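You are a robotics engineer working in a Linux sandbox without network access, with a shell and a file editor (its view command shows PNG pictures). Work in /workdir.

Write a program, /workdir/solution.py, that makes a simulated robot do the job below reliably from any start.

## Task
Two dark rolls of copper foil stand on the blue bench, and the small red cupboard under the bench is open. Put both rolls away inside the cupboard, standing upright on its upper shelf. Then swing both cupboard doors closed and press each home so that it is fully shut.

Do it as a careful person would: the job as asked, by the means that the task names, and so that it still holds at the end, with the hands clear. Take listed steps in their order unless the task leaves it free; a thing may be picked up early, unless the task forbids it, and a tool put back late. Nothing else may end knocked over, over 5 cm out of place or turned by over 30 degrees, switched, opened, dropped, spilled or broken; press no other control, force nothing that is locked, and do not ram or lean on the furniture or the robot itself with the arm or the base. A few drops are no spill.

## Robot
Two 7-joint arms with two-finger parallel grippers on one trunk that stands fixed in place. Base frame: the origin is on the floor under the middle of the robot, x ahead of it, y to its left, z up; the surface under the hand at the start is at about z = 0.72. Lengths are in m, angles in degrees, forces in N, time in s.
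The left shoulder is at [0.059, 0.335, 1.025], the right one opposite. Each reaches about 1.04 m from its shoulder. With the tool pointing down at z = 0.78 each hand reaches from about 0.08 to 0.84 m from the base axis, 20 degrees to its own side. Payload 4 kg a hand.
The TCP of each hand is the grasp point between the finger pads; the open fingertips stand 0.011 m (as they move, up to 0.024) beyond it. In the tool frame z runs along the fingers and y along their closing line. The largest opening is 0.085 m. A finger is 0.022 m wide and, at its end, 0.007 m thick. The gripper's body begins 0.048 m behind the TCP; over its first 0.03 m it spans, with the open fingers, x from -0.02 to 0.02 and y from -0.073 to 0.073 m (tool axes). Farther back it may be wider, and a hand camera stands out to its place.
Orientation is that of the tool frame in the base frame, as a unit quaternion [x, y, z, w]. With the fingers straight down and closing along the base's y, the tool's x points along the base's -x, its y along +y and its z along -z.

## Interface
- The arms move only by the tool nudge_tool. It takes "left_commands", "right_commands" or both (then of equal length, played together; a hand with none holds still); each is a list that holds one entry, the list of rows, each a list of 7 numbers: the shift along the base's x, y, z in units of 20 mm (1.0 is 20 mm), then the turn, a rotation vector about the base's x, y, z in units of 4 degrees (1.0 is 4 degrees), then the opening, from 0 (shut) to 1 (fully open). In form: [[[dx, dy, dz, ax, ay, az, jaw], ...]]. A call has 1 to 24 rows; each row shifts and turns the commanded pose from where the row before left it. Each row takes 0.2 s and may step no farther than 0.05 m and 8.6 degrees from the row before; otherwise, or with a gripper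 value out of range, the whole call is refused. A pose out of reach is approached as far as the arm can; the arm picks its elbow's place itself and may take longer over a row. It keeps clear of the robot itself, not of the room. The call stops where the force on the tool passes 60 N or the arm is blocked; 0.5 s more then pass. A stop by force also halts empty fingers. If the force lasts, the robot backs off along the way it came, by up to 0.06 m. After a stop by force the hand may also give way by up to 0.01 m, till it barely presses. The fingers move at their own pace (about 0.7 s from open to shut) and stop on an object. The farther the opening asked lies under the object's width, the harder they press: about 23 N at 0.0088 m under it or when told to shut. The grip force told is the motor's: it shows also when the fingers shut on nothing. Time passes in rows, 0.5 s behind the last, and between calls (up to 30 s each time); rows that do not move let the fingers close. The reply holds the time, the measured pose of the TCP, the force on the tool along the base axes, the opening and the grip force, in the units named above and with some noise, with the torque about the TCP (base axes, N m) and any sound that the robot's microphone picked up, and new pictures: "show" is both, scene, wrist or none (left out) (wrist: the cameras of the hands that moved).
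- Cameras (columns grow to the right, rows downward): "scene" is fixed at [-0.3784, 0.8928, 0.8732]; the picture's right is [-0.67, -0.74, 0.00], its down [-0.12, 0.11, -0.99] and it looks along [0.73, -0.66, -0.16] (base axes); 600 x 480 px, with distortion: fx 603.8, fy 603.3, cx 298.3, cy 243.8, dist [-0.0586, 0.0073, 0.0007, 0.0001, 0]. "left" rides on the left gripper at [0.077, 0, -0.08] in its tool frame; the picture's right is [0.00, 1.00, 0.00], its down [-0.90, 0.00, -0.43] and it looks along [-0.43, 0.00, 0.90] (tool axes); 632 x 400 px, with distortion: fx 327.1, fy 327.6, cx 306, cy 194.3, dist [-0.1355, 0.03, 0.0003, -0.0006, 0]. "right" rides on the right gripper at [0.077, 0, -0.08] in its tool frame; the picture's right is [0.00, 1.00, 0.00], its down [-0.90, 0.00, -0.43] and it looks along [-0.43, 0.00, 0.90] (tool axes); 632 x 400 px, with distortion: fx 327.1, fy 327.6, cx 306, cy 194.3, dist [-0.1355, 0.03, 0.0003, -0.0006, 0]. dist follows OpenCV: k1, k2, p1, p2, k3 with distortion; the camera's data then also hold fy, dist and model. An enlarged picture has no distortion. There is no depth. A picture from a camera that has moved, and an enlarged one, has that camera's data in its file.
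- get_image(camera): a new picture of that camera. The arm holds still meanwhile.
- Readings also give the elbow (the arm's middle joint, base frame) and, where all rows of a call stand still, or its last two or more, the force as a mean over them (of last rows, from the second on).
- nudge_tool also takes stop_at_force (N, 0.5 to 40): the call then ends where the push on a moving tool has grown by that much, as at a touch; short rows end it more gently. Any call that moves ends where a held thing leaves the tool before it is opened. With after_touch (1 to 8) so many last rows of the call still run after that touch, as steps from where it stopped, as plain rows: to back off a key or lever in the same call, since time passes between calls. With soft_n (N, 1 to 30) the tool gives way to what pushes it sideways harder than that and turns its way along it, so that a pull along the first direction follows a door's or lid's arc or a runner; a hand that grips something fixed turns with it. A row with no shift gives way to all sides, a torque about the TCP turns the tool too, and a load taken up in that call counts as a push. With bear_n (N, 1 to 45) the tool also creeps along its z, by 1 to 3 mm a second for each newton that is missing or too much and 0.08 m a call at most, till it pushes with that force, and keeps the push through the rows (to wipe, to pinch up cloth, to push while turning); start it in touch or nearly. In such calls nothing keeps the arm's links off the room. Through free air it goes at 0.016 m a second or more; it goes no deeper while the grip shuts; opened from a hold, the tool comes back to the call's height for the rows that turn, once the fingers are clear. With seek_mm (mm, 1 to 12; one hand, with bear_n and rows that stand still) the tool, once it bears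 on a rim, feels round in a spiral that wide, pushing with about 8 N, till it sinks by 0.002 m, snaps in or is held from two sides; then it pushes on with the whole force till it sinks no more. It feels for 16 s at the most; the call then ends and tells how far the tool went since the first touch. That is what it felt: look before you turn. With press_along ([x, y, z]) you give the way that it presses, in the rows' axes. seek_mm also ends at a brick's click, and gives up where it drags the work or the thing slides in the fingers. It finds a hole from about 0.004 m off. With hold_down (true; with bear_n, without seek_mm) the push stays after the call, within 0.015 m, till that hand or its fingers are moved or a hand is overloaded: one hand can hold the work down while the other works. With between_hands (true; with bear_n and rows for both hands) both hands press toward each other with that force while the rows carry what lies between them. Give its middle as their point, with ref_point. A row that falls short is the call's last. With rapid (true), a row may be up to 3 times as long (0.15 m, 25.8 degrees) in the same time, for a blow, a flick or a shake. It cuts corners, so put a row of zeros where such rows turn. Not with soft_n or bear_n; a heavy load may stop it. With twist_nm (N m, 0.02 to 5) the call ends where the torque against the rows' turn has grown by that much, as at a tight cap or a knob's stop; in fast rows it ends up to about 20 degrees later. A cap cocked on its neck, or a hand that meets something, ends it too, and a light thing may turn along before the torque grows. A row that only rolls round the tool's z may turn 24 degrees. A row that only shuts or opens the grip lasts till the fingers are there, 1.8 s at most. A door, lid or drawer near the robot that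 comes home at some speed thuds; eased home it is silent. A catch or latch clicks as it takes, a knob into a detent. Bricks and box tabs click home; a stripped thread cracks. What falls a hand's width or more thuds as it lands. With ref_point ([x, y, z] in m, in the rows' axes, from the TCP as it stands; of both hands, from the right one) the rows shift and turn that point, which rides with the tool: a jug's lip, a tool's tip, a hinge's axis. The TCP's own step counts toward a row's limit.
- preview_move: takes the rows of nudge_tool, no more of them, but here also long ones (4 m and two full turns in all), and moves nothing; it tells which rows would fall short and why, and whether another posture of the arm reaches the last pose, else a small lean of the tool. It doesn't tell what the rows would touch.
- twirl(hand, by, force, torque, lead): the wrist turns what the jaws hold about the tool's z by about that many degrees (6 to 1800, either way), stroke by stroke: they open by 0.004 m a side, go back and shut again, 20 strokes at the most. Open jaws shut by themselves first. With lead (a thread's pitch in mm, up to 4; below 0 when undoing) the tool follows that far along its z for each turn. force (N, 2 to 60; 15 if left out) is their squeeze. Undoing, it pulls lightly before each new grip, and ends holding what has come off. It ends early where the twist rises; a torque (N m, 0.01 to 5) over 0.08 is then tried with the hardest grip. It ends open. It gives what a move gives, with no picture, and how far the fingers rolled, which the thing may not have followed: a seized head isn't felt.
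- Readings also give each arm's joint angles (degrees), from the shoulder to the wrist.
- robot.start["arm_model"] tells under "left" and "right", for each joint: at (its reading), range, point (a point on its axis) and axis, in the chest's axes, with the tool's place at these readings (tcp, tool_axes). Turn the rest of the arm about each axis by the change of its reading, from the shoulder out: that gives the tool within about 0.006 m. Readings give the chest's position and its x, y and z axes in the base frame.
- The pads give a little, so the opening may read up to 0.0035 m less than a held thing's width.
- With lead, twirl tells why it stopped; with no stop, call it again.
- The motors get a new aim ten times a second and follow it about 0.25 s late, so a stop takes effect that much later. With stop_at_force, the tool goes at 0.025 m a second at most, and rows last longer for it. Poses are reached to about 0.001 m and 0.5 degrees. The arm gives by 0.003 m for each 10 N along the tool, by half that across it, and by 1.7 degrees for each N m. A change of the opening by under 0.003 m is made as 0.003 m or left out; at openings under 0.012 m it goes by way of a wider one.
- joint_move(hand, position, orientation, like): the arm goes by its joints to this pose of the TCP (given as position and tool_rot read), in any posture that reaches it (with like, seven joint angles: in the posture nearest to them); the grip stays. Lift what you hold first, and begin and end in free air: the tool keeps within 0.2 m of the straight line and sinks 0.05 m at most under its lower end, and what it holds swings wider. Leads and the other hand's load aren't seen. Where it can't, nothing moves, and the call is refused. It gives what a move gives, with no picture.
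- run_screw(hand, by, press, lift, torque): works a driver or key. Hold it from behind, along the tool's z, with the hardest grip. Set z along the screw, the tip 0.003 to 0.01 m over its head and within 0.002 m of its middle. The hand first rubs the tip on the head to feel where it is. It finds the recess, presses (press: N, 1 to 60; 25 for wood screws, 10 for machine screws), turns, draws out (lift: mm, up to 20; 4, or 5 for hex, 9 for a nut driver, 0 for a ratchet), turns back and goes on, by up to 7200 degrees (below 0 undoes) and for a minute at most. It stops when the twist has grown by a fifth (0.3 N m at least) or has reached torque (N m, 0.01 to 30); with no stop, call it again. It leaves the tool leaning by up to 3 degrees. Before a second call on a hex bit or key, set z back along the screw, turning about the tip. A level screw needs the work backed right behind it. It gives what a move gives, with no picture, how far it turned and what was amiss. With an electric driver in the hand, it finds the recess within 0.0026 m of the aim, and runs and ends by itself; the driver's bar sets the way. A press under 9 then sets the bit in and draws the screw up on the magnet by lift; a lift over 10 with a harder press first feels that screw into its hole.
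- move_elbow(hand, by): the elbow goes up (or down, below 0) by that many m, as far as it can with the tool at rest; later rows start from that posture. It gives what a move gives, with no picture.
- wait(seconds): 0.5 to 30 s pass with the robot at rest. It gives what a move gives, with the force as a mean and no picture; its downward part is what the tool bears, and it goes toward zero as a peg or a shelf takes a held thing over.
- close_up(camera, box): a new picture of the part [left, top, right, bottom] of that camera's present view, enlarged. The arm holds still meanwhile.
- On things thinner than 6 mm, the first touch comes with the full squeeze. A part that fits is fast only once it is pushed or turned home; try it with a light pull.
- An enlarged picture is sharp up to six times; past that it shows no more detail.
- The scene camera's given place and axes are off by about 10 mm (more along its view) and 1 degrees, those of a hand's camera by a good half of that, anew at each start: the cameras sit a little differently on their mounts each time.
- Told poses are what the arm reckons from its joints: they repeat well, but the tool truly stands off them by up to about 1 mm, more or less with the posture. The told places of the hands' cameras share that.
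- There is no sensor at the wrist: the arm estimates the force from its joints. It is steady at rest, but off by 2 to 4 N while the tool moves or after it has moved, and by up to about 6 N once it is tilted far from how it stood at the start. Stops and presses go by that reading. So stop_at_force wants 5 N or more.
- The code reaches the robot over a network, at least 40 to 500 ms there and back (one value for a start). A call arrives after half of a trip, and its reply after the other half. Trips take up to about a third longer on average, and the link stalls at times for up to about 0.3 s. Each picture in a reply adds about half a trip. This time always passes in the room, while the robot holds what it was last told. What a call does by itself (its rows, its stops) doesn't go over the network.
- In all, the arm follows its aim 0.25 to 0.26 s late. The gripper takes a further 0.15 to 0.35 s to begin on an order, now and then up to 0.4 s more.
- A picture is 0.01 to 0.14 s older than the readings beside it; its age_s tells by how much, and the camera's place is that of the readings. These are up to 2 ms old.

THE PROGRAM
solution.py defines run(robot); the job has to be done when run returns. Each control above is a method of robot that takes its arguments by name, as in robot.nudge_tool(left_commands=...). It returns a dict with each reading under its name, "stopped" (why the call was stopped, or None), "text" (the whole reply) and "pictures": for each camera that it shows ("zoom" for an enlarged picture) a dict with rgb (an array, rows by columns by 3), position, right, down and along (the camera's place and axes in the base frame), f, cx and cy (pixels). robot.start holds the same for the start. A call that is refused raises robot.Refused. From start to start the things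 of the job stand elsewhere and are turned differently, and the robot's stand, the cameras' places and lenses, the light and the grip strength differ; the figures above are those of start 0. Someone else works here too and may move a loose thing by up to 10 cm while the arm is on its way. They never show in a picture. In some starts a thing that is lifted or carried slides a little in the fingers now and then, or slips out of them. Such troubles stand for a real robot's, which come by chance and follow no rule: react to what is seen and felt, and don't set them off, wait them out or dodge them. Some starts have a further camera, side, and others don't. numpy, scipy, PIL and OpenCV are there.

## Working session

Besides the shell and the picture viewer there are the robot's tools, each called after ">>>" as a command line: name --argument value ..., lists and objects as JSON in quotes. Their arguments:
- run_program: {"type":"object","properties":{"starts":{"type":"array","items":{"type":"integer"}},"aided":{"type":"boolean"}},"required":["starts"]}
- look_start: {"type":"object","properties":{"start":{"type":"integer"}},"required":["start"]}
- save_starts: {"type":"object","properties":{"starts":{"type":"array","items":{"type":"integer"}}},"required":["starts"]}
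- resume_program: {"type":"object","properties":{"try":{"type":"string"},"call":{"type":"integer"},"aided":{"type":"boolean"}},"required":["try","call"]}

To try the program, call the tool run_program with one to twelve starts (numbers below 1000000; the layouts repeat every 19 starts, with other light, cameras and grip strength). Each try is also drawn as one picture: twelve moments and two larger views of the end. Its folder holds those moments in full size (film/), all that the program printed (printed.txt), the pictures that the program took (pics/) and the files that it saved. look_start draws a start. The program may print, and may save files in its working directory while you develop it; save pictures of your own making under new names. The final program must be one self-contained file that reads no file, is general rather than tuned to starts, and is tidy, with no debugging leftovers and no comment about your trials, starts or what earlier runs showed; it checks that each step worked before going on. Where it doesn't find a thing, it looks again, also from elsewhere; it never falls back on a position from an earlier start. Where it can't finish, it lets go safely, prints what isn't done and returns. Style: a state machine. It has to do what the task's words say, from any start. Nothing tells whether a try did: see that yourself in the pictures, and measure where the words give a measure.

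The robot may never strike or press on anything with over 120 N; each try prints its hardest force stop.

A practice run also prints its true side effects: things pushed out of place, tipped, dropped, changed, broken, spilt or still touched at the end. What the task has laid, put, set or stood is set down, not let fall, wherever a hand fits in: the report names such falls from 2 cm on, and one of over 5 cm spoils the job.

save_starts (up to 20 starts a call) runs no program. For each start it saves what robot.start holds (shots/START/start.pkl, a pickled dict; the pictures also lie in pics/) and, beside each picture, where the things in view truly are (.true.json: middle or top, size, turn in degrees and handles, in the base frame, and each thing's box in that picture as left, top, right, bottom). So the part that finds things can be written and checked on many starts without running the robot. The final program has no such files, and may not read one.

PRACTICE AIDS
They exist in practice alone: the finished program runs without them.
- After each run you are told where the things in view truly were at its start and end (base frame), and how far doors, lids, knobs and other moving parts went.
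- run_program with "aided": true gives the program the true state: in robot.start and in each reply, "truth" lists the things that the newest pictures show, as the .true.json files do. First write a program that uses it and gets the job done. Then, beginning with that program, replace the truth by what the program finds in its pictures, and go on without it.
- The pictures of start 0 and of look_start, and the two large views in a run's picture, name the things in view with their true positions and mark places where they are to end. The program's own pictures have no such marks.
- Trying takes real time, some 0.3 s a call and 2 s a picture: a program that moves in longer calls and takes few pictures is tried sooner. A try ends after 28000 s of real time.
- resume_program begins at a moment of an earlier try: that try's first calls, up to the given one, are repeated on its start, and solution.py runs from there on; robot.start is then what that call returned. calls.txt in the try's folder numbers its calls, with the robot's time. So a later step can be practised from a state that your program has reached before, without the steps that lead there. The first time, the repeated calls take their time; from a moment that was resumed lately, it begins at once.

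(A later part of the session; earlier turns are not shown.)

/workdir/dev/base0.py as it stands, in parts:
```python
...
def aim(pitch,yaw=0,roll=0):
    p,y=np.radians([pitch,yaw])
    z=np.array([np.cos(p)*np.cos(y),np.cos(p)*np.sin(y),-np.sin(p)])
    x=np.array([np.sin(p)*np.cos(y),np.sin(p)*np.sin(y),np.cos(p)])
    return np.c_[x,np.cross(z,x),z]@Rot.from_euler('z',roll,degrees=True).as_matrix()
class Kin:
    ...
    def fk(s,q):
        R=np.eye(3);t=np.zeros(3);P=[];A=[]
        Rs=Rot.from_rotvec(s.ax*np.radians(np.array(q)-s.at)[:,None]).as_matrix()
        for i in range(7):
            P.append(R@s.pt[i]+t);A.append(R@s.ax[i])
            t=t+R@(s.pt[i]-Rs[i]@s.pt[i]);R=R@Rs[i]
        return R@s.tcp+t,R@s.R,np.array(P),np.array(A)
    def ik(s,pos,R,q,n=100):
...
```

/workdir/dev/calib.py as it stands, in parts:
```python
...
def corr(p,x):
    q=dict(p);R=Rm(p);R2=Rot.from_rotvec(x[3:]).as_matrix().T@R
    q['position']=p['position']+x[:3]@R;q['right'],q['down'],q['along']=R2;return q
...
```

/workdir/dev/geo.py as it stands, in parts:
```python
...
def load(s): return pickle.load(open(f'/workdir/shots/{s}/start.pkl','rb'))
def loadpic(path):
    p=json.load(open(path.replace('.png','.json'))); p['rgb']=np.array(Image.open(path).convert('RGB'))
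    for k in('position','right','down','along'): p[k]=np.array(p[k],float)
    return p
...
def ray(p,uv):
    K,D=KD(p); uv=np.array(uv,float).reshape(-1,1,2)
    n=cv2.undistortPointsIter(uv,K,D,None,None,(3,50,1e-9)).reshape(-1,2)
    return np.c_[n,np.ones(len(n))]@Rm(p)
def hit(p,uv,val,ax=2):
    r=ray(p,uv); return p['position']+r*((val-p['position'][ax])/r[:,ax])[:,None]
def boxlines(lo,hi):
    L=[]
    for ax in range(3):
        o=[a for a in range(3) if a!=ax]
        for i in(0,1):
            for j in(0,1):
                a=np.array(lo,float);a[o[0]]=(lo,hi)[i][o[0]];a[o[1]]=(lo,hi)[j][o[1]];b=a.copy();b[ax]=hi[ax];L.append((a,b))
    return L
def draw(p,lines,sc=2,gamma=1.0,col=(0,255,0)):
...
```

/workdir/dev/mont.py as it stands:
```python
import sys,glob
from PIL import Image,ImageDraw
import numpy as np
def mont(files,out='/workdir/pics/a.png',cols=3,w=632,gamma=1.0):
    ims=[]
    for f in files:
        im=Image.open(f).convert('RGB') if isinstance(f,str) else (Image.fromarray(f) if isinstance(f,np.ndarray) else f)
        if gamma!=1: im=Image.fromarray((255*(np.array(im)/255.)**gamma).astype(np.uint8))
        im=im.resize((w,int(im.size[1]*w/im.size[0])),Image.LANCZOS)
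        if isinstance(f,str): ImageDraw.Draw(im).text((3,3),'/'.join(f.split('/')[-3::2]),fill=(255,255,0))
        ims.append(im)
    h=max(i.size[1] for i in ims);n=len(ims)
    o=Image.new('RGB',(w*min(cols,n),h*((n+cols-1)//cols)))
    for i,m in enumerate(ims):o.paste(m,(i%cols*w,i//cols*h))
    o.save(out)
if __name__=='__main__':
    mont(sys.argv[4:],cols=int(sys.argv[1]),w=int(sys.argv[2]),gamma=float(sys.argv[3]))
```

>>> run_program --starts '[0]' --aided true

```text
start 0: the program ran to its end; ended at 17 s after 16 calls; force stops 0; side effects: none; picture: runs/004_start0/film.png
truly, at the start (base frame, m): roll of copper foil middle [0.675, 0.201, 0.762], turned -23.0 degrees; roll of copper foil middle [0.673, -0.243, 0.762], turned -160.0 degrees; left red cupboard door middle [0.483, 0.222, 0.341], turned to 100.0 degrees (shut 0.0, open 105.0); right red cupboard door middle [0.483, -0.182, 0.341], turned to 100.0 degrees (shut 0.0, open 105.0); bench scale tare button middle [0.804, -0.295, 0.739], slid to -0.0 (shut 0.0, open 0.002); masking tape middle [0.66, 0.002, 0.652], turned -78.0 degrees; bench scale middle [0.89, -0.24, 0.729], turned -90.0 degrees; masking tape middle [0.66, 0.169, 0.652], turned -77.0 degrees; pliers middle [0.872, -0.083, 0.728], turned 5.0 degrees; untrimmed flask shell middle [0.852, -0.513, 0.903], turned -110.0 degrees; gasket ring middle [0.825, 0.2, 0.728]; gasket ring middle [0.822, 0.12, 0.727]; gasket ring middle [0.829, 0.042, 0.727]; gasket pick middle [0.807, 0.348, 0.728], turned -86.0 degrees
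truly, at the end (base frame, m): roll of copper foil middle [0.675, 0.201, 0.762], turned -23.0 degrees; roll of copper foil middle [0.673, -0.243, 0.762], turned -160.0 degrees; left red cupboard door middle [0.483, 0.222, 0.341], turned to 100.0 degrees (shut 0.0, open 105.0); right red cupboard door middle [0.483, -0.182, 0.341], turned to 100.0 degrees (shut 0.0, open 105.0); masking tape middle [0.66, 0.169, 0.652], turned -77.0 degrees; gasket ring middle [0.825, 0.2, 0.728]; gasket pick middle [0.807, 0.348, 0.728], turned -86.0 degrees; gasket ring middle [0.822, 0.12, 0.727]; sprue middle [0.86, -0.49, 1.102], turned -110.0 degrees; masking tape middle [0.66, 0.002, 0.652], turned -78.0 degrees; gasket tray middle [0.865, 0.12, 0.731], turned -90.0 degrees; gasket ring middle [0.829, 0.042, 0.727]; gasket ring middle [0.905, 0.194, 0.728]; gasket ring middle [0.901, 0.114, 0.727]; white rag middle [0.795, 0.562, 0.724], its own corners [[0.808, 0.644, 0.728], [0.852, 0.499, 0.722], [0.768, 0.49, 0.724], [0.733, 0.612, 0.723]], 91% lying open; untrimmed flask shell middle [0.852, -0.513, 0.903], turned -110.0 degrees
truly, parts that move: left red cupboard door turns from 0 (shut) to 105 (open) degrees: 100 at the start, 100 to 100 on the way, 100 at the end; right red cupboard door turns from 0 (shut) to 105 (open) degrees: 100 at the start, 100 to 100 on the way, 100 at the end; bench scale tare button slides from 0 (shut) to 2 (open) mm: -0 at the start, -0 to -0 on the way, -0 at the end; power switch of the foil press turns from 0 (shut) to 90 (open) degrees: 90 at the start, 90 to 90 on the way, 90 at the end
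mv right 1.8 [0.5, -0.2508, 1.0197] [-24.2, 29.8, -55.0, 85.1, 24.6, 77.8, 147.4] el [0.243, -0.421, 1.393] F [1.8, -0.4, 2.2] w 0.0853 0.1 None {}
mv right 4.2 [0.3794, -0.419, 0.98] [-73.1, 24.3, -76.9, 109.7, 25.7, 66.7, 166.9] el [0.099, -0.4929, 1.4112] F [2.6, -0.2, 1.9] w 0.0853 0.1 None {}
[-60.367   41.5614 -20.1422 136.728  117.1814 -28.8584 -14.1669] 8.71823293770889e-07
mv left 6.1 [0.5502, 0.2502, 0.85] [-9.1, 41.2, -29.7, 91.6, 23.5, 53.6, 121.4] el [0.3299, 0.38, 1.3439] F [0.9, -0.3, -1.1] w 0.0853 0.1 None {}
mv right 8.5 [0.3793, -0.4205, 0.7494] [-46.0, 45.9, -42.5, 127.2, 64.0, 32.7, 133.7] el [0.263, -0.55, 1.321] F [1.1, 0.4, 3.6] w 0.0853 0.0 None {}
mv right 12.0 [0.3799, -0.4201, 1.1496] [-78.1, 27.4, -99.5, 83.5, 27.7, 100.1, 162.1] el [0.086, -0.517, 1.401] F [2.6, -0.1, 2.1] w 0.0853 0.0 None {}
mv right 13.9 [0.5497, -0.42, 1.1991] [-37.6, 37.8, -76.8, 45.6, 43.0, 112.1, 167.1] el [0.2541, -0.492, 1.3611] F [3.7, 1.4, 0.0] w 0.0853 0.0 None {}
grip right 15.4 [0.5503, -0.4201, 1.2] [-37.5, 37.7, -76.8, 45.5, 43.1, 112.1, 167.1] el [0.2541, -0.492, 1.3611] F [4.0, 0.5, -0.5] w 0.0592 0.1 None {}
grip right 17.3 [0.5503, -0.4201, 1.2] [-37.5, 37.7, -76.8, 45.5, 43.1, 112.1, 167.1] el [0.254, -0.4918, 1.3621] F [4.0, 0.6, -0.5] w 0.0 18.2 None {}
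```

```bash
cd /workdir/dev; ls ../runs/004_start0/pics/*.png; python3 mont.py 3 560 0.8 $(ls ../runs/004_start0/pics/*.png | grep -v 000_)
```

```text
../runs/004_start0/pics/000_left.png
../runs/004_start0/pics/000_right.png
../runs/004_start0/pics/000_scene.png
../runs/004_start0/pics/001_zoom.png
../runs/004_start0/pics/002_zoom.png
../runs/004_start0/pics/007_zoom.png
../runs/004_start0/pics/008_right.png
../runs/004_start0/pics/010_right.png
../runs/004_start0/pics/014_right.png
../runs/004_start0/pics/016_right.png
../runs/004_start0/pics/019_right.png
```

View /workdir/pics/a.png

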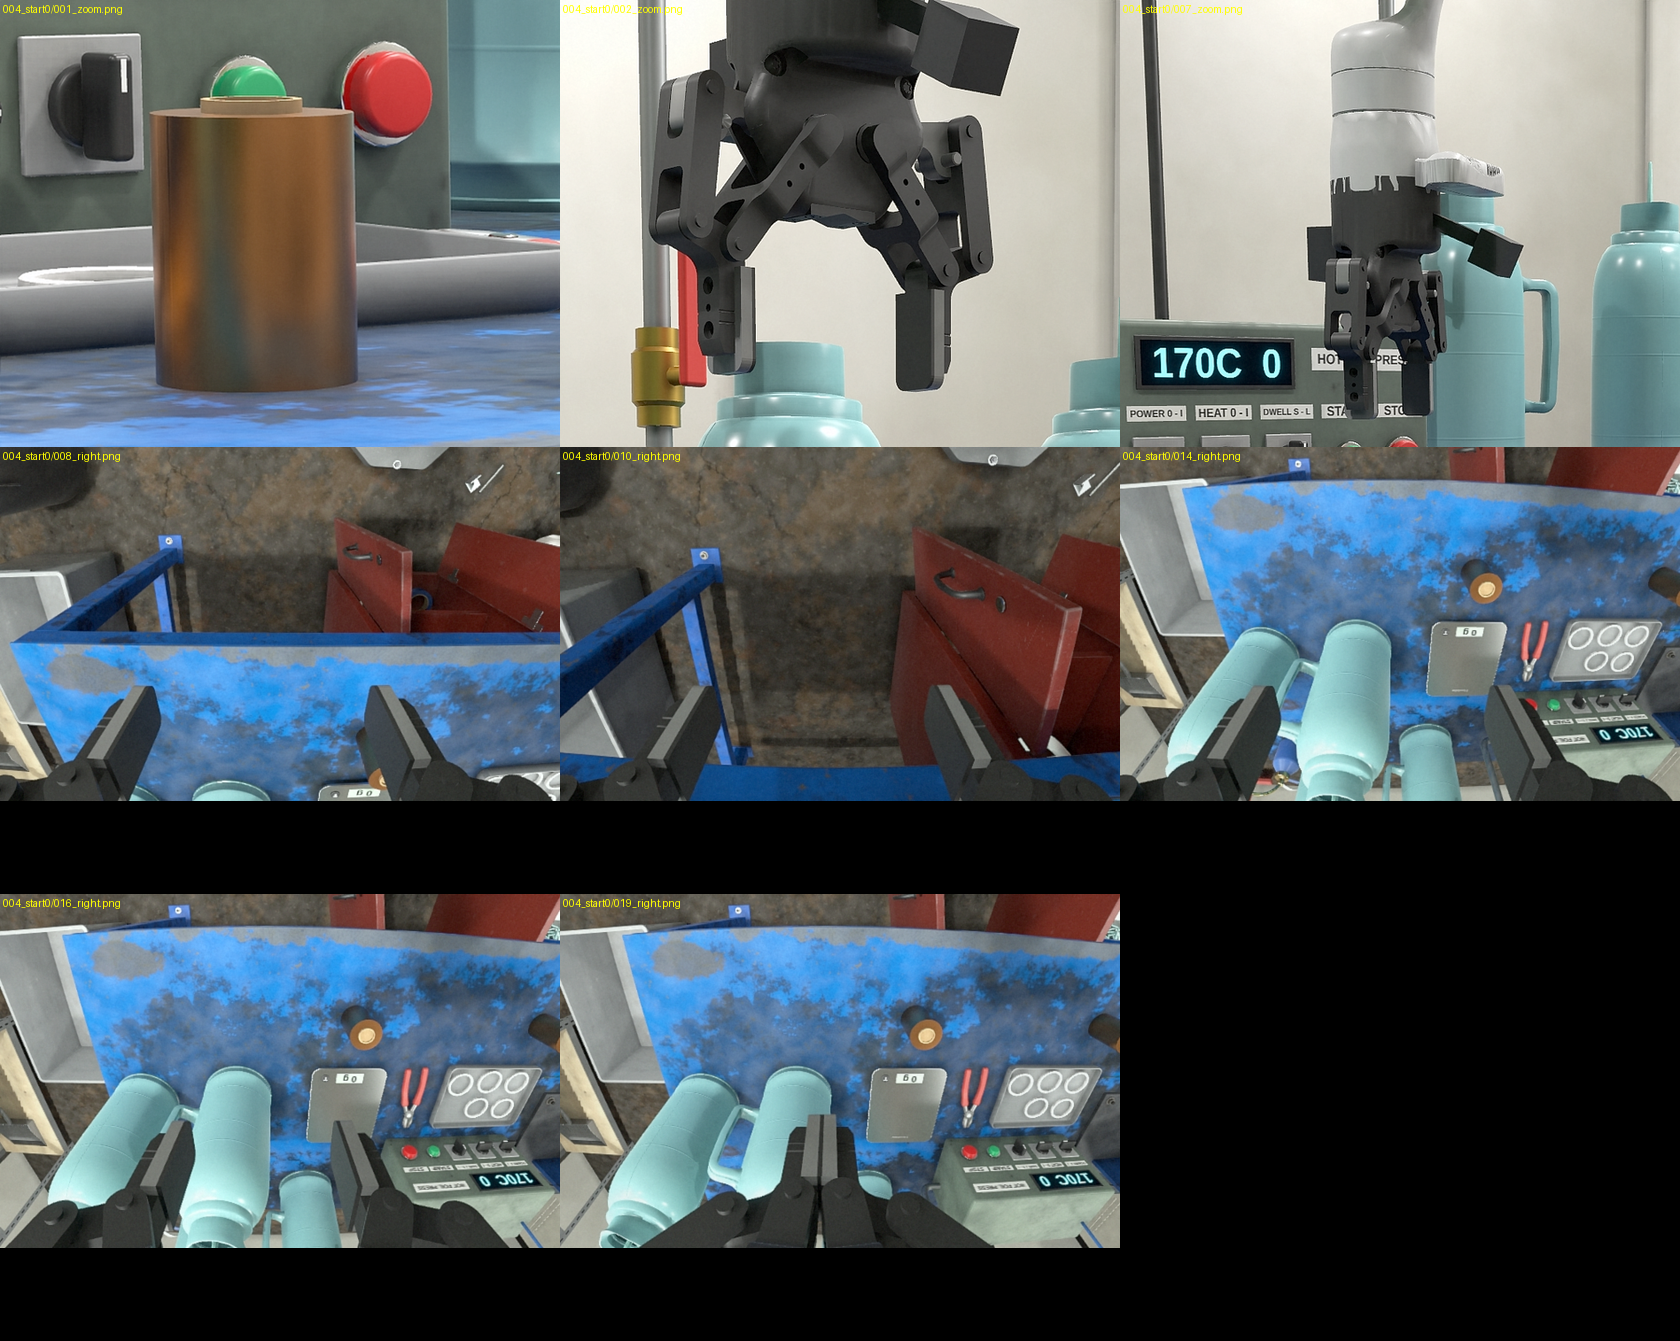

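```bash
cd /workdir/dev; python3 - <<'E'
from calib import *
from mont import mont
np.set_printoptions(precision=3,suppress=True)
x=np.load('x0.npy')
P=lambda n:corr(loadpic(f'/workdir/runs/003_start0/pics/{n:03d}_left.png'),x)
Q=lambda n:loadpic(f'/workdir/runs/004_start0/pics/{n:03d}_right.png')
k=632/560
print('lock',hit(Q(10),np.array([[1000-560,604-447]])*k,-0.205,1))
print('handle feet',hit(Q(10),np.array([[982-560,595-447],[950-560,573-447]])*k,-0.2,1))
print('flask fronts',hit(Q(14),np.array([[1357-1120,619-447],[1270-1120,628-447],[1183-1120,490-447]])*k,0.72))
o=np.array([.58,.02,0])
L=boxlines(o+[-.05,.31,0],o+[0,.36,.68])+boxlines(o+[.40,-.08,.72],o+[.62,.25,.91])+boxlines(o+[.27,.30,.72],o+[.62,.66,.735])+boxlines(o+[.31,.34,.72],o+[.62,.62,.95])
mont([draw(P(n),L,sc=1.5,gamma=.8) for n in(3,14)]+[draw(load(0)['pictures']['scene'],L,sc=1.5),draw(load(9)['pictures']['side'],L,sc=1.5)],cols=2,w=800)
z=loadpic('/workdir/runs/004_start0/pics/007_zoom.png');k=z['rgb'].shape[1]/560
from base0 import aim
R=aim(90,30,180);t=np.array([.55,.25,.85])
for n,uv in dict(cam1=(1523,238),cam2=(1510,278),cam3=(1470,262),vis=(1503,175),vis2=(1503,193),back=(1308,230),back2=(1308,280),wr=(1332,100),wr2=(1435,100)).items():
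    r=ray(z,[[(uv[0]-1120)*k,uv[1]*k]])[0];c=R.T@(z['position']-t);r=R.T@r;print(n,c-r*c[1]/r[1])
E
```

```text
lock [[ 0.435 -0.205  0.504]]
handle feet [[ 0.444 -0.2    0.447]
 [ 0.448 -0.2    0.321]]
flask fronts [[ 0.791 -0.494  0.72 ]
 [ 0.816 -0.697  0.72 ]
 [ 0.51  -0.813  0.72 ]]
cam1 [ 0.1087  0.     -0.117 ]
cam2 [ 0.099   0.     -0.0906]
cam3 [ 0.0697  0.     -0.1019]
vis [ 0.0945  0.     -0.1589]
vis2 [ 0.0944  0.     -0.1471]
back [-0.0541  0.     -0.1269]
back2 [-0.0552  0.     -0.0922]
wr [-0.0326  0.     -0.2144]
wr2 [ 0.0453  0.     -0.2103]
```

View /workdir/pics/a.png

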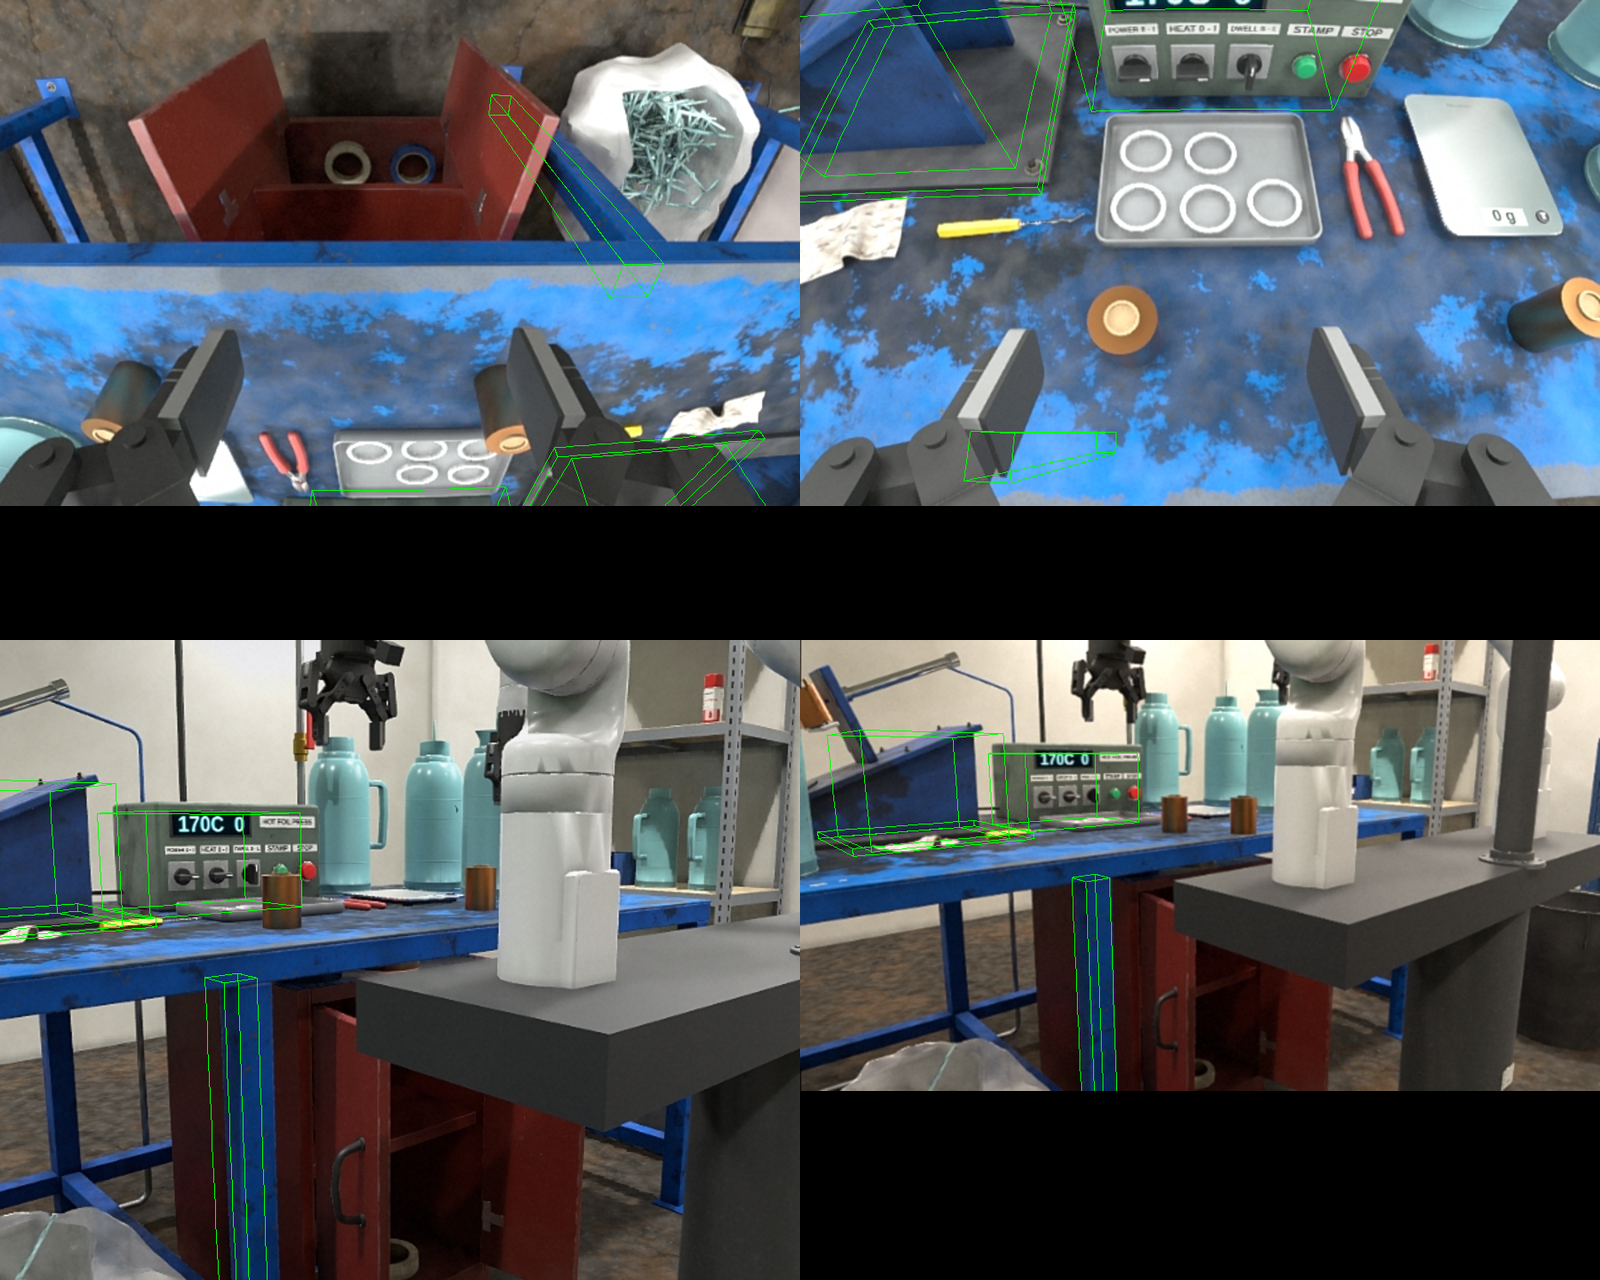

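```bash
cd /workdir/dev; cat > sim.py <<'E'
from base0 import *
from geo import load
START=load(0);K={h:Kin(START,h) for h in('left','right')}
SG={'left':1,'right':-1}
def hand_spheres(w):
    S=[];ext=0.011+0.013*np.sqrt(max(0,1-(w/0.085)**2))
    for s in(1,-1):
        for z in(ext-.011,ext-.025): S.append([0,s*(w/2+.003),z,.0125,'tip'])
        S+=[[0,s*(w/2+.012),-.04,.02,'kn'],[0,s*.053,-.063,.022,'kn'],[0,s*.045,-.085,.02,'kn']]
    S+=[[0,0,-.075,.03,'palm'],[0,0,-.1,.04,'body'],[-.035,0,-.11,.025,'body'],[0,0,-.14,.042,'body'],[0,0,-.18,.04,'body'],[0,0,-.22,.04,'body'],[0,0,-.26,.045,'body'],[.085,0,-.097,.022,'cam']]
    S+=[[.062,y,-.15,.024,'vis'] for y in(-.03,0,.03)]
    return np.array([s[:4] for s in S]),[s[4] for s in S]
def spheres(k,q,w):
    p,R,P,A=k.fk(q);S,N=hand_spheres(w)
    C=list(p+S[:,:3]@R.T);r=list(S[:,3]);N=list(N)
    for t in np.linspace(0,1,8):C.append(P[5]+(P[3]-P[5])*t);r.append(.052 if t==0 else .045 if t<1 else .065);N.append('wrist' if t==0 else 'fore' if t<1 else 'elbow')
    for t in np.linspace(0.1,.6,5):C.append(P[3]+(P[1]-P[3])*t);r.append(.05);N.append('upper')
    return np.array(C),np.array(r),N
def boxd(C,lo,hi):
    d=np.maximum(np.array(lo)-C,C-np.array(hi));return np.linalg.norm(np.maximum(d,0),axis=1)+np.minimum(d.max(1),0)
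def clear(k,q,o,w=.085,doors=(100,100),roll=None,skip=()):
    C,r,N=spheres(k,q,w)
    if roll is not None:
        p,R=k.fk(q)[:2]
        for t in(-.002,-.035):C=np.r_[C,[p+R@roll*t]];r=np.r_[r,.038];N=N+['roll']
    c=C-o;D={}
    D['bench']=boxd(c,[-.08,-.83,.68],[.7,1.05,.72]);D['leg']=boxd(c,[-.07,.305,0],[-.02,.355,.68])
    D['top']=boxd(c,[0,-.215,.615],[.45,.215,.665]);D['shelf']=boxd(c,[.033,-.2,.334],[.45,.2,.352])
    D['wall']=np.minimum(boxd(c,[0,.195,0],[.45,.215,.64]),boxd(c,[0,-.215,0],[.45,-.195,.64]))
    D['slab']=boxd(C,[-.085,-.45,.68],[.18,.45,.74]);D['pole']=boxd(C,[-.05,-.025,.74],[.01,.025,1.5]);D['trunk']=boxd(C,[-.1,-.1,0],[.1,.1,.68])
    D['base']=np.minimum(*[np.where(np.array(N)=='upper',1,boxd(C,[.06,s*.33,.74],[.06,s*.33,1.03])-.05) for s in(1,-1)])
    D['flask']=boxd(c,[.19,-.8,.72],[.6,-.45,1.14]);D['sack']=boxd(c,[-.2,.4,0],[.3,.9,.42])
    for nm,sg,th in(('dL',1,doors[0]),('dR',-1,doors[1])):
        t=np.radians(th);u=np.array([-np.sin(t),-sg*np.cos(t),0]);n=np.array([np.cos(t),-sg*np.sin(t),0]);e=c-[0,sg*.194,0]
        l=np.c_[e@u,e@n,e[:,2]];D[nm]=boxd(l,[0,0,.06],[.194,.018,.62]);D[nm+'h']=boxd(l,[.14,-.046,.325],[.156,0,.465])
    best=[]
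    for nm,d in D.items():
        d=d-r
        for i,n in enumerate(N):
            if (nm,n) in skip:d[i]=1
        i=d.argmin();best.append((round(float(d[i]),3),nm,N[i]))
    return sorted(best)
def follow(k,q,way,n=12):
    out=[]
    for p1,R1 in way:
        p0,R0=k.fk(q)[:2];w=Rot.from_matrix(R1@R0.T).as_rotvec();seg=[]
        for t in np.linspace(0,1,n+1)[1:]:
            q,e=k.ik(p0+(np.array(p1)-p0)*t,Rot.from_rotvec(w*t).as_matrix()@R0,q,20);seg.append((q,e))
        out.append(seg)
    return out
def posture(h,pos,R,q3=0,flip=-1):
    k=K[h];sg=SG[h];w=np.array(pos)-.3095*R[:,2]-k.pt[1];d=min(np.linalg.norm(w),.73)
    q4=np.degrees(np.arccos(np.clip((d*d-.4208**2-.3143**2)/(2*.4208*.3143),-1,1)))
    a=np.degrees(np.arctan2(.3143*np.sin(np.radians(q4)),.4208+.3143*np.cos(np.radians(q4))))
    q=np.array([-sg*np.degrees(np.arctan2(w[1],w[0])),np.degrees(np.arctan2(np.hypot(w[0],w[1]),w[2]))-a,0,q4,0,0,0])
    M=k.fk(q)[1].T@R;e=Rot.from_matrix(M).as_euler('ZYZ',degrees=True)
    wrap=lambda a:(a+180)%360-180
    sol=[np.array([sg*e[0],-e[1],sg*e[2]]),wrap(np.array([sg*e[0]+180,e[1],sg*e[2]+180]))]
    q[4:]=sol[0] if flip<0 else sol[1] if flip>0 else min(sol,key=lambda s:abs(s).sum())
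    return k.ik(np.array(pos),R,q)
def report(h,q,way,o,**kw):
    k=K[h]
    for seg in follow(k,q,way):
        c=min(clear(k,q,o,**kw)[:2] for q,e in seg);q=seg[-1][0]
        print('  ',q.round(0),'err %.3f'%max(e for _,e in seg),c)
    return q
E
python3 - <<'E'
from sim import *
h='left'
for px,cy in((.58,.02),(.58,-.03),(.63,-.12),(.63,.12),(.68,.07),(.68,-.07)):
  for slot in(.065,-.065):
    o=np.array([px,cy,0]);print(px,cy,slot)
    yaw=float(np.clip(np.degrees(np.arctan2(cy+slot-.2,px)),-20,0))
    roll=aim(30).T@[0,0,1]
    ylane=cy+slot*.3+.02
    xg=px-.08-.085
    p0=[xg+.02,ylane,.84];R0=aim(40,yaw)
    q,e=posture(h,p0,R0);print('  ',q.round(0),e,yaw,clear(K[h],q,o,roll=roll)[:2])
    T=o+[.095,slot,.412];d=aim(0,yaw)[:,2]
    report(h,q,[([xg,ylane,.70],aim(55,yaw)),([xg,ylane,.53],aim(55,yaw)),(T-.16*d+[0,0,.04],aim(30,yaw)),(T+[0,0,.03],aim(30,yaw)),(T,aim(30,yaw))],o,roll=roll,w=.06,skip=[('shelf','roll')])
E
```

```text
0.58 0.02 0.065
   [ 57.  39.  -0. 141. -46. -50.   1.] 9.485449659539515e-07 -11.214914684653573 [(0.073, 'bench', 'roll'), (0.15, 'pole', 'elbow')]
   [ 49.  56.  -4. 134. -37. -44.  -5.] err 0.000 [(0.044, 'bench', 'roll'), (0.129, 'slab', 'body')]
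   [ 48.  84.  -5. 119. -30. -57. -12.] err 0.000 [(0.023, 'slab', 'wrist'), (0.053, 'bench', 'cam')]
   [ 45. 109.   5.  98. -28. -81. -19.] err 0.000 [(0.009, 'slab', 'wrist'), (0.05, 'bench', 'cam')]
   [ 37. 106.  12.  75. -23. -57. -13.] err 0.000 [(0.013, 'dL', 'kn'), (0.057, 'dLh', 'kn')]
   [ 37. 110.  12.  69. -24. -55. -12.] err 0.000 [(0.023, 'top', 'vis'), (0.035, 'dL', 'wrist')]
0.58 0.02 -0.065
   [ 56.  39.  -0. 139. -37. -48.   2.] 7.641080299722056e-07 -20.0 [(0.073, 'bench', 'roll'), (0.156, 'pole', 'elbow')]
   [ 50.  55.  -3. 131. -31. -42.  -1.] err 0.000 [(0.044, 'bench', 'roll'), (0.132, 'slab', 'body')]
   [ 49.  83.  -4. 117. -25. -54.  -7.] err 0.000 [(0.029, 'slab', 'wrist'), (0.053, 'bench', 'cam')]
   [ 49. 106.   2.  91. -25. -74. -11.] err 0.000 [(0.019, 'slab', 'wrist'), (0.048, 'bench', 'cam')]
   [ 42. 106.   7.  63. -23. -48.  -3.] err 0.000 [(0.019, 'top', 'vis'), (0.059, 'bench', 'fore')]
   [ 42. 111.   8.  57. -25. -46.  -2.] err 0.000 [(0.023, 'top', 'vis'), (0.049, 'bench', 'fore')]
0.58 -0.03 0.065
   [ 60.  39.  -0. 136. -48. -46.   5.] 8.190020165137417e-07 -15.880138777075276 [(0.073, 'bench', 'roll'), (0.139, 'pole', 'elbow')]
   [ 53.  55.  -4. 128. -40. -39.   1.] err 0.000 [(0.044, 'bench', 'roll'), (0.13, 'slab', 'body')]
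   [ 51.  82.  -5. 114. -32. -52.  -7.] err 0.000 [(0.026, 'slab', 'wrist'), (0.053, 'bench', 'cam')]
   [ 46. 108.   5.  96. -25. -80. -16.] err 0.000 [(-0.004, 'dL', 'kn'), (0.038, 'dLh', 'kn')]
   [ 39. 106.  10.  72. -21. -54. -10.] err 0.000 [(-0.003, 'dL', 'kn'), (0.046, 'dLh', 'kn')]
   [ 39. 110.  10.  66. -22. -53.  -9.] err 0.000 [(0.013, 'dL', 'wrist'), (0.023, 'top', 'vis')]
0.58 -0.03 -0.065
   [ 61.  40.  -0. 131. -47. -44.   9.] 7.480675242862486e-07 -20.0 [(0.073, 'bench', 'roll'), (0.134, 'pole', 'elbow')]
   [ 55.  55.  -4. 123. -42. -36.   6.] err 0.000 [(0.044, 'bench', 'roll'), (0.132, 'slab', 'body')]
   [ 53.  81.  -6. 110. -32. -48.  -2.] err 0.000 [(0.029, 'slab', 'wrist'), (0.053, 'bench', 'cam')]
   [ 53. 105.   1.  85. -30. -68.  -7.] err 0.000 [(0.019, 'slab', 'wrist'), (0.048, 'bench', 'cam')]
   [ 46. 108.   6.  56. -31. -43.   4.] err 0.000 [(0.019, 'top', 'vis'), (0.062, 'bench', 'fore')]
   [ 45. 113.   6.  48. -33. -41.   6.] err 0.000 [(0.023, 'top', 'vis'), (0.053, 'bench', 'fore')]
0.63 -0.12 0.065
   [ 58.  42.  -0. 119. -53. -37.  20.] 8.790360547531925e-07 -20.0 [(0.073, 'bench', 'roll'), (0.15, 'pole', 'elbow')]
   [ 54.  56.  -2. 110. -53. -26.  21.] err 0.000 [(0.044, 'bench', 'roll'), (0.134, 'top', 'roll')]
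   [ 50.  81.  -7.  98. -40. -38.  11.] err 0.000 [(0.048, 'bench', 'roll'), (0.123, 'dL', 'roll')]
   [ 42. 105.   0.  85. -20. -69.  -4.] err 0.000 [(-0.019, 'dL', 'kn'), (0.032, 'dLh', 'kn')]
   [ 37. 108.   4.  52. -22. -40.   5.] err 0.000 [(-0.017, 'dL', 'kn'), (0.041, 'dLh', 'body')]
   [ 37. 113.   4.  44. -23. -38.   6.] err 0.000 [(-0.006, 'dL', 'wrist'), (0.023, 'top', 'vis')]
0.63 -0.12 -0.065
   [ 61.  44.  -0. 112. -62. -35.  28.] 1.2211473303006086e-06 -20.0 [(0.073, 'bench', 'roll'), (0.139, 'pole', 'elbow')]
   [ 58.  57.  -1. 104. -66. -24.  31.] err 0.000 [(0.044, 'bench', 'roll'), (0.134, 'top', 'roll')]
   [ 54.  81.  -7.  92. -49. -34.  17.] err 0.000 [(0.048, 'bench', 'roll'), (0.128, 'top', 'roll')]
   [ 53. 105.  -2.  67. -37. -54.   7.] err 0.000 [(0.048, 'bench', 'cam'), (0.069, 'slab', 'wrist')]
   [ 45. 120.  -3.  14. -62. -25.  49.] err 0.000 [(0.019, 'top', 'vis'), (0.064, 'dR', 'kn')]
   [  43.  125.   17.    3. -114.  -24.   85.] err 0.081 [(0.023, 'top', 'vis'), (0.063, 'bench', 'wrist')]
0.63 0.12 0.065
   [ 41.  39.   0. 144. -38. -52.  -2.] 8.830262827270132e-07 -1.3639275316029198 [(0.073, 'bench', 'roll'), (0.148, 'base', 'wrist')]
   [ 33.  56.  -3. 136. -29. -47.  -6.] err 0.000 [(0.044, 'bench', 'roll'), (0.134, 'top', 'roll')]
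   [ 33.  85.  -4. 121. -24. -60. -12.] err 0.000 [(0.048, 'bench', 'roll'), (0.124, 'dL', 'tip')]
   [ 33. 108.   3.  96. -27. -79. -15.] err 0.000 [(0.05, 'bench', 'cam'), (0.054, 'slab', 'wrist')]
   [ 26. 106.   9.  72. -22. -54.  -9.] err 0.000 [(0.02, 'top', 'vis'), (0.049, 'dL', 'kn')]
   [ 25. 110.   9.  66. -23. -53.  -7.] err 0.000 [(0.023, 'top', 'vis'), (0.049, 'dL', 'kn')]
0.63 0.12 -0.065
   [ 39.  39.   0. 144. -25. -52.  -1.] 7.363180468541566e-07 -12.961401850992022 [(0.073, 'bench', 'roll'), (0.147, 'base', 'wrist')]
   [ 34.  56.  -2. 135. -20. -46.  -4.] err 0.000 [(0.044, 'bench', 'roll'), (0.134, 'top', 'roll')]
   [ 34.  84.  -2. 121. -16. -59.  -8.] err 0.000 [(0.048, 'bench', 'roll'), (0.128, 'top', 'roll')]
   [ 37. 106.   1.  92. -21. -76.  -9.] err 0.000 [(0.05, 'bench', 'cam'), (0.06, 'slab', 'wrist')]
   [ 31. 106.   5.  64. -19. -49.  -2.] err 0.000 [(0.02, 'top', 'vis'), (0.055, 'dR', 'kn')]
   [ 31. 111.   5.  57. -20. -47.  -1.] err 0.000 [(0.023, 'top', 'vis'), (0.057, 'bench', 'fore')]
0.68 0.07 0.065
   [ 39.  39.  -0. 133. -38. -44.   7.] 6.422511483512706e-07 -5.460212592148355 [(0.073, 'bench', 'roll'), (0.168, 'top', 'roll')]
   [ 34.  55.  -3. 125. -33. -36.   4.] err 0.000 [(0.044, 'bench', 'roll'), (0.134, 'top', 'roll')]
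   [ 32.  81.  -5. 112. -26. -49.  -2.] err 0.000 [(0.048, 'bench', 'roll'), (0.124, 'dL', 'tip')]
   [ 30. 106.   2.  89. -21. -73.  -8.] err 0.000 [(0.035, 'dL', 'kn'), (0.064, 'dLh', 'kn')]
   [ 24. 107.   6.  59. -21. -45.  -1.] err 0.000 [(0.02, 'top', 'vis'), (0.046, 'dL', 'kn')]
   [ 24. 112.   6.  52. -22. -43.   1.] err 0.000 [(0.023, 'top', 'vis'), (0.046, 'dL', 'kn')]
0.68 0.07 -0.065
   [ 38.  39.  -0. 132. -25. -42.   5.] 4.930888706981953e-07 -16.001022853845996 [(0.073, 'bench', 'roll'), (0.168, 'top', 'roll')]
   [ 35.  55.  -2. 123. -23. -34.   4.] err 0.000 [(0.044, 'bench', 'roll'), (0.134, 'top', 'roll')]
   [ 33.  81.  -4. 110. -18. -47.  -0.] err 0.000 [(0.048, 'bench', 'roll'), (0.128, 'top', 'roll')]
   [ 34. 105.   0.  83. -17. -67.  -3.] err 0.000 [(0.049, 'bench', 'cam'), (0.113, 'slab', 'wrist')]
   [ 30. 109.   4.  47. -19. -37.   5.] err 0.000 [(0.02, 'top', 'vis'), (0.059, 'dR', 'kn')]
   [ 30. 115.   4.  39. -21. -34.   7.] err 0.000 [(0.023, 'top', 'vis'), (0.06, 'dR', 'kn')]
0.68 -0.07 0.065
   [ 49.  42.  -0. 119. -46. -36.  18.] 7.454220613156472e-07 -16.77651428763783 [(0.073, 'bench', 'roll'), (0.168, 'top', 'roll')]
   [ 46.  56.  -2. 111. -46. -25.  18.] err 0.000 [(0.044, 'bench', 'roll'), (0.134, 'top', 'roll')]
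   [ 42.  80.  -7.  99. -35. -38.  10.] err 0.000 [(0.048, 'bench', 'roll'), (0.124, 'dL', 'roll')]
   [ 34. 105.  -1.  82. -16. -67.  -1.] err 0.000 [(-0.007, 'dL', 'kn'), (0.037, 'dLh', 'kn')]
   [ 30. 110.   2.  46. -19. -36.   6.] err 0.000 [(-0.006, 'dL', 'kn'), (0.045, 'dLh', 'kn')]
   [ 30. 115.   3.  37. -21. -33.   8.] err 0.000 [(0.009, 'dL', 'wrist'), (0.023, 'top', 'vis')]
0.68 -0.07 -0.065
   [ 51.  43.  -0. 115. -48. -33.  21.] 8.274632302769038e-07 -20.0 [(0.073, 'bench', 'roll'), (0.168, 'top', 'roll')]
   [ 49.  57.  -0. 106. -50. -22.  23.] err 0.000 [(0.044, 'bench', 'roll'), (0.134, 'top', 'roll')]
   [ 45.  81.  -7.  94. -38. -34.  15.] err 0.000 [(0.048, 'bench', 'roll'), (0.128, 'top', 'roll')]
   [ 43. 105.  -3.  68. -26. -55.   7.] err 0.000 [(0.048, 'bench', 'cam'), (0.116, 'top', 'cam')]
   [ 38. 122.  -4.   9. -56. -19.  50.] err 0.000 [(0.019, 'top', 'vis'), (0.064, 'dR', 'kn')]
   [  36.  125.   21.    3. -119.  -19.   90.] err 0.102 [(0.023, 'shelf', 'tip'), (0.051, 'top', 'vis')]
```

```bash
cd /workdir/dev; cat > opt_door.py <<'E'
from sim import *
import sys
h='left';k=K[h]
def doorpose(o,th,P,off=0):
    p0,p1,y0,y1,r0,r1,z0,z1=P;f=th/100;t=np.radians(th);a=.155
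    R=aim(p1+(p0-p1)*f,y1+(y0-y1)*f,r1+(r0-r1)*f)
    u=np.array([-np.sin(t),-np.cos(t),0]);n=np.array([np.cos(t),-np.sin(t),0])
    return o+[0,.194,(z1+(z0-z1)*f)/1000]+a*u-(.0125+off)*n-.013*R[:,2],R
def ev(P,cases,v=False):
    worst=1
    for px,cy in cases:
        o=np.array([px,cy,0]);pos,R=doorpose(o,100,P,.035)
        up=pos+[-.03,0,.2]
        q,e=posture(h,up,R,flip=0)
        for th,(pp,RR) in [(100,(up,R)),(100,((up+pos)/2,R)),(100,(pos,R))]+[(th,doorpose(o,th,P)) for th in range(100,-1,-20)]:
            q,e=follow(k,q,[(pp,RR)],3)[0][-1]
            c=clear(k,q,o,w=0,doors=(th,100),skip=[('dL','tip')])
            c=sorted((d+(.015 if (a,b)==('dL','kn') else 0),a,b) for d,a,b in c)
            jm=min((q-k.rng[:,0]).min(),(k.rng[:,1]-q).min(),abs(q[5])-5)
            worst=min(worst,c[0][0],jm*.004-e)
            if v:print(px,cy,th,q.round(0),round(e,3),c[:2])
    return worst
if __name__=='__main__':
    cases=[(.58,.02),(.63,.12),(.68,-.07)]
    rng=np.random.default_rng(0)
    for r in eval(sys.argv[1]):
        P=np.array([55,28,-50,-15,r,r,570,545.]);best=ev(P,cases)
        for i in range(350):
            Q=P+rng.normal(size=8)*[8,5,10,8,15,15,8,8]*(rng.random(8)<.4)*(1 if i<200 else .4);Q[6:]=np.clip(Q[6:],540,590)
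            s=ev(Q,cases)
            if s>=best:best,P=s,Q
        print(r,P.round(0),best,flush=True)
E
(timeout 550 python3 opt_door.py "[90,150]" & timeout 550 python3 opt_door.py "[-90,-150,0]"; wait)
```

```text
90 [ 28.  21. -73. -34.  80. 121. 586. 541.] 0.045
-90 [  43.   15.  -63.  -34. -116. -106.  567.  548.] 0.033
-150 [  16.   21.  -71.  -43. -242. -248.  580.  540.] 0.044
150 [ 50.  22. -69. -21.  78.  64. 588. 540.] 0.032
0 [ 32.  15. -69. -40.  69. 124. 551. 546.] 0.043
```

```bash
cd /workdir/dev; cat > opt_stow.py <<'E'
from sim import *
import sys
h='left';k=K[h]
def way(o,slot,yaw,lane,G):
    T=o+[.09,slot,.408];d=aim(0,yaw)[:,2];e=o[0]-.08;E=T-.125*d+[0,0,.035]
    return [([e-.06,lane,.85],aim(45,yaw)),([e-.08,lane,.72],aim(55,yaw)),([e-.075,(lane+E[1])/2,.55],aim(55,yaw)),([e-.035,E[1],.48],aim(46,yaw)),(E,aim(G,yaw)),(T+[0,0,.022],aim(G,yaw)),(T-[0,0,.005],aim(G,yaw))]
def ev(o,W,G,v=False):
    roll=aim(G).T@[0,0,1];q,e=posture(h,*W[0]);worst=(1,);jm=99
    for seg in follow(k,q,W,5):
        for q,e in seg:
            c=clear(k,q,o,w=.06,roll=roll,skip=[('shelf','roll'),('top','vis')])
            jm=min(jm,(q-k.rng[:,0]).min(),(k.rng[:,1]-q).min(),q[3]-15)
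            worst=min(worst,c[0])
        if v:print(q.round(0),c[:2])
    return min(worst[0],jm*.008),worst,round(jm)
for G in(32,):
  for px,cy in((.58,.02),(.58,-.03),(.63,-.12),(.63,.12),(.68,.07),(.68,-.07)):
    for slot in(.062,-.062):
        o=np.array([px,cy,0])
        r=sorted([(ev(o,way(o,slot,yaw,cy+l,G),G),yaw,l) for yaw in(0,-10,-20,-30) for l in(-.08,-.04,0,.04)],reverse=True)
        print(G,px,cy,slot,[(a[1:],y,l) for a,y,l in r[:2]],flush=True)
E
python3 opt_stow.py & python3 -c "
from opt_door import *
print(ev([30,22,-70,-32,90,90,570,545],[(.58,.02),(.68,-.07)],True))
print([ev([30,22,-70,-32,90,90,570,545],[c]) for c in ((.63,.12),(.63,-.12),(.58,-.03),(.68,.07))])" > o.txt; wait; cat o.txt
```

```text
32 0.58 0.02 0.062 [(((0.02, 'slab', 'wrist'), 16), -10, -0.04), (((0.02, 'slab', 'wrist'), 16), -10, -0.08)]
32 0.58 0.02 -0.062 [(((0.029, 'slab', 'wrist'), 15), -20, -0.04), (((0.029, 'slab', 'wrist'), 15), -20, -0.08)]
32 0.58 -0.03 0.062 [(((0.02, 'slab', 'wrist'), 16), -10, 0.04), (((0.02, 'slab', 'wrist'), 16), -10, 0)]
32 0.58 -0.03 -0.062 [(((0.032, 'bench', 'fore'), 8), -30, 0.04), (((0.031, 'bench', 'fore'), 14), -30, 0)]
32 0.63 -0.12 0.062 [(((0.034, 'shelf', 'tip'), 7), 0, 0.04), (((0.034, 'shelf', 'tip'), 7), 0, 0)]
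32 0.63 -0.12 -0.062 [(((0.032, 'top', 'cam'), -12), -30, 0.04), (((0.032, 'top', 'cam'), -12), -30, 0)]
32 0.63 0.12 0.062 [(((0.034, 'shelf', 'tip'), 16), 0, -0.04), (((0.034, 'shelf', 'tip'), 16), 0, -0.08)]
32 0.63 0.12 -0.062 [(((0.034, 'shelf', 'tip'), 15), -10, -0.08), (((0.034, 'shelf', 'tip'), 14), 0, -0.04)]
32 0.68 0.07 0.062 [(((0.034, 'shelf', 'tip'), 14), 0, 0.04), (((0.034, 'shelf', 'tip'), 14), 0, 0)]
32 0.68 0.07 -0.062 [(((0.034, 'shelf', 'tip'), 12), -20, 0.04), (((0.034, 'shelf', 'tip'), 12), -20, 0)]
32 0.68 -0.07 0.062 [(((0.034, 'shelf', 'tip'), 6), 0, 0), (((0.034, 'shelf', 'tip'), 6), 0, -0.04)]
32 0.68 -0.07 -0.062 [(((0.032, 'top', 'cam'), -12), -30, 0.04), (((0.032, 'top', 'cam'), -12), -30, 0)]
0.58 0.02 100 [-41.  59.   1. 126. -71.  59. -85.] 0.0 [(0.094, 'bench', 'tip'), (0.118, 'slab', 'vis')]
0.58 0.02 100 [-41.  74.  -1. 117. -76.  56. -78.] 0.0 [(0.059, 'bench', 'body'), (0.084, 'leg', 'body')]
0.58 0.02 100 [-39.  88.  -1. 104. -78.  56. -77.] 0.0 [(0.057, 'leg', 'body'), (0.058, 'bench', 'body')]
0.58 0.02 100 [-38.  89.  -4. 108. -83.  52. -71.] 0.0 [(0.041999999999999996, 'dL', 'kn'), (0.059, 'leg', 'body')]
0.58 0.02 80 [ -39.   96.  -11.  115. -102.   51.  -53.] 0.0 [(0.047, 'dL', 'kn'), (0.062, 'slab', 'wrist')]
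0.58 0.02 60 [ -35.  104.  -17.  118. -119.   57.  -39.] 0.0 [(0.041, 'slab', 'wrist'), (0.049, 'dL', 'kn')]
0.58 0.02 40 [ -29.  110.  -24.  116. -132.   64.  -32.] 0.0 [(0.04, 'slab', 'wrist'), (0.05, 'dL', 'kn')]
0.58 0.02 20 [ -24.  114.  -32.  111. -141.   69.  -30.] 0.0 [(0.034, 'bench', 'kn'), (0.049, 'dL', 'kn')]
0.58 0.02 0 [ -19.  117.  -39.  104. -147.   71.  -30.] 0.0 [(0.033, 'top', 'kn'), (0.035, 'bench', 'kn')]
0.68 -0.07 100 [-20.  58.   0. 119.  92. -60.  87.] 0.0 [(0.094, 'bench', 'tip'), (0.129, 'leg', 'tip')]
0.68 -0.07 100 [-20.  73.  -0. 109.  88. -60.  93.] 0.0 [(0.059, 'bench', 'body'), (0.084, 'leg', 'body')]
0.68 -0.07 100 [-19.  87.  -0.  96.  87. -60.  94.] 0.0 [(0.057, 'leg', 'body'), (0.058, 'bench', 'body')]
0.68 -0.07 100 [-17.  88.  -3.  99.  82. -58.  98.] 0.0 [(0.041999999999999996, 'dL', 'kn'), (0.059, 'leg', 'body')]
0.68 -0.07 80 [-14.  92.  -9. 105.  64. -58. 111.] 0.0 [(0.047, 'dL', 'kn'), (0.077, 'bench', 'kn')]
0.68 -0.07 60 [ -8.  96. -16. 106.  48. -62. 120.] 0.0 [(0.049, 'dL', 'kn'), (0.072, 'bench', 'kn')]
0.68 -0.07 40 [ -2.  99. -22. 102.  35. -65. 123.] 0.0 [(0.05, 'dL', 'kn'), (0.053, 'bench', 'kn')]
0.68 -0.07 20 [  3. 101. -27.  94.  24. -66. 124.] 0.0 [(0.034, 'bench', 'kn'), (0.049, 'dL', 'kn')]
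0.68 -0.07 0 [  7. 103. -31.  85.  16. -65. 124.] 0.0 [(0.033, 'top', 'kn'), (0.035, 'bench', 'kn')]
0.033
[0.033, 0.033, 0.033, 0.033]
```

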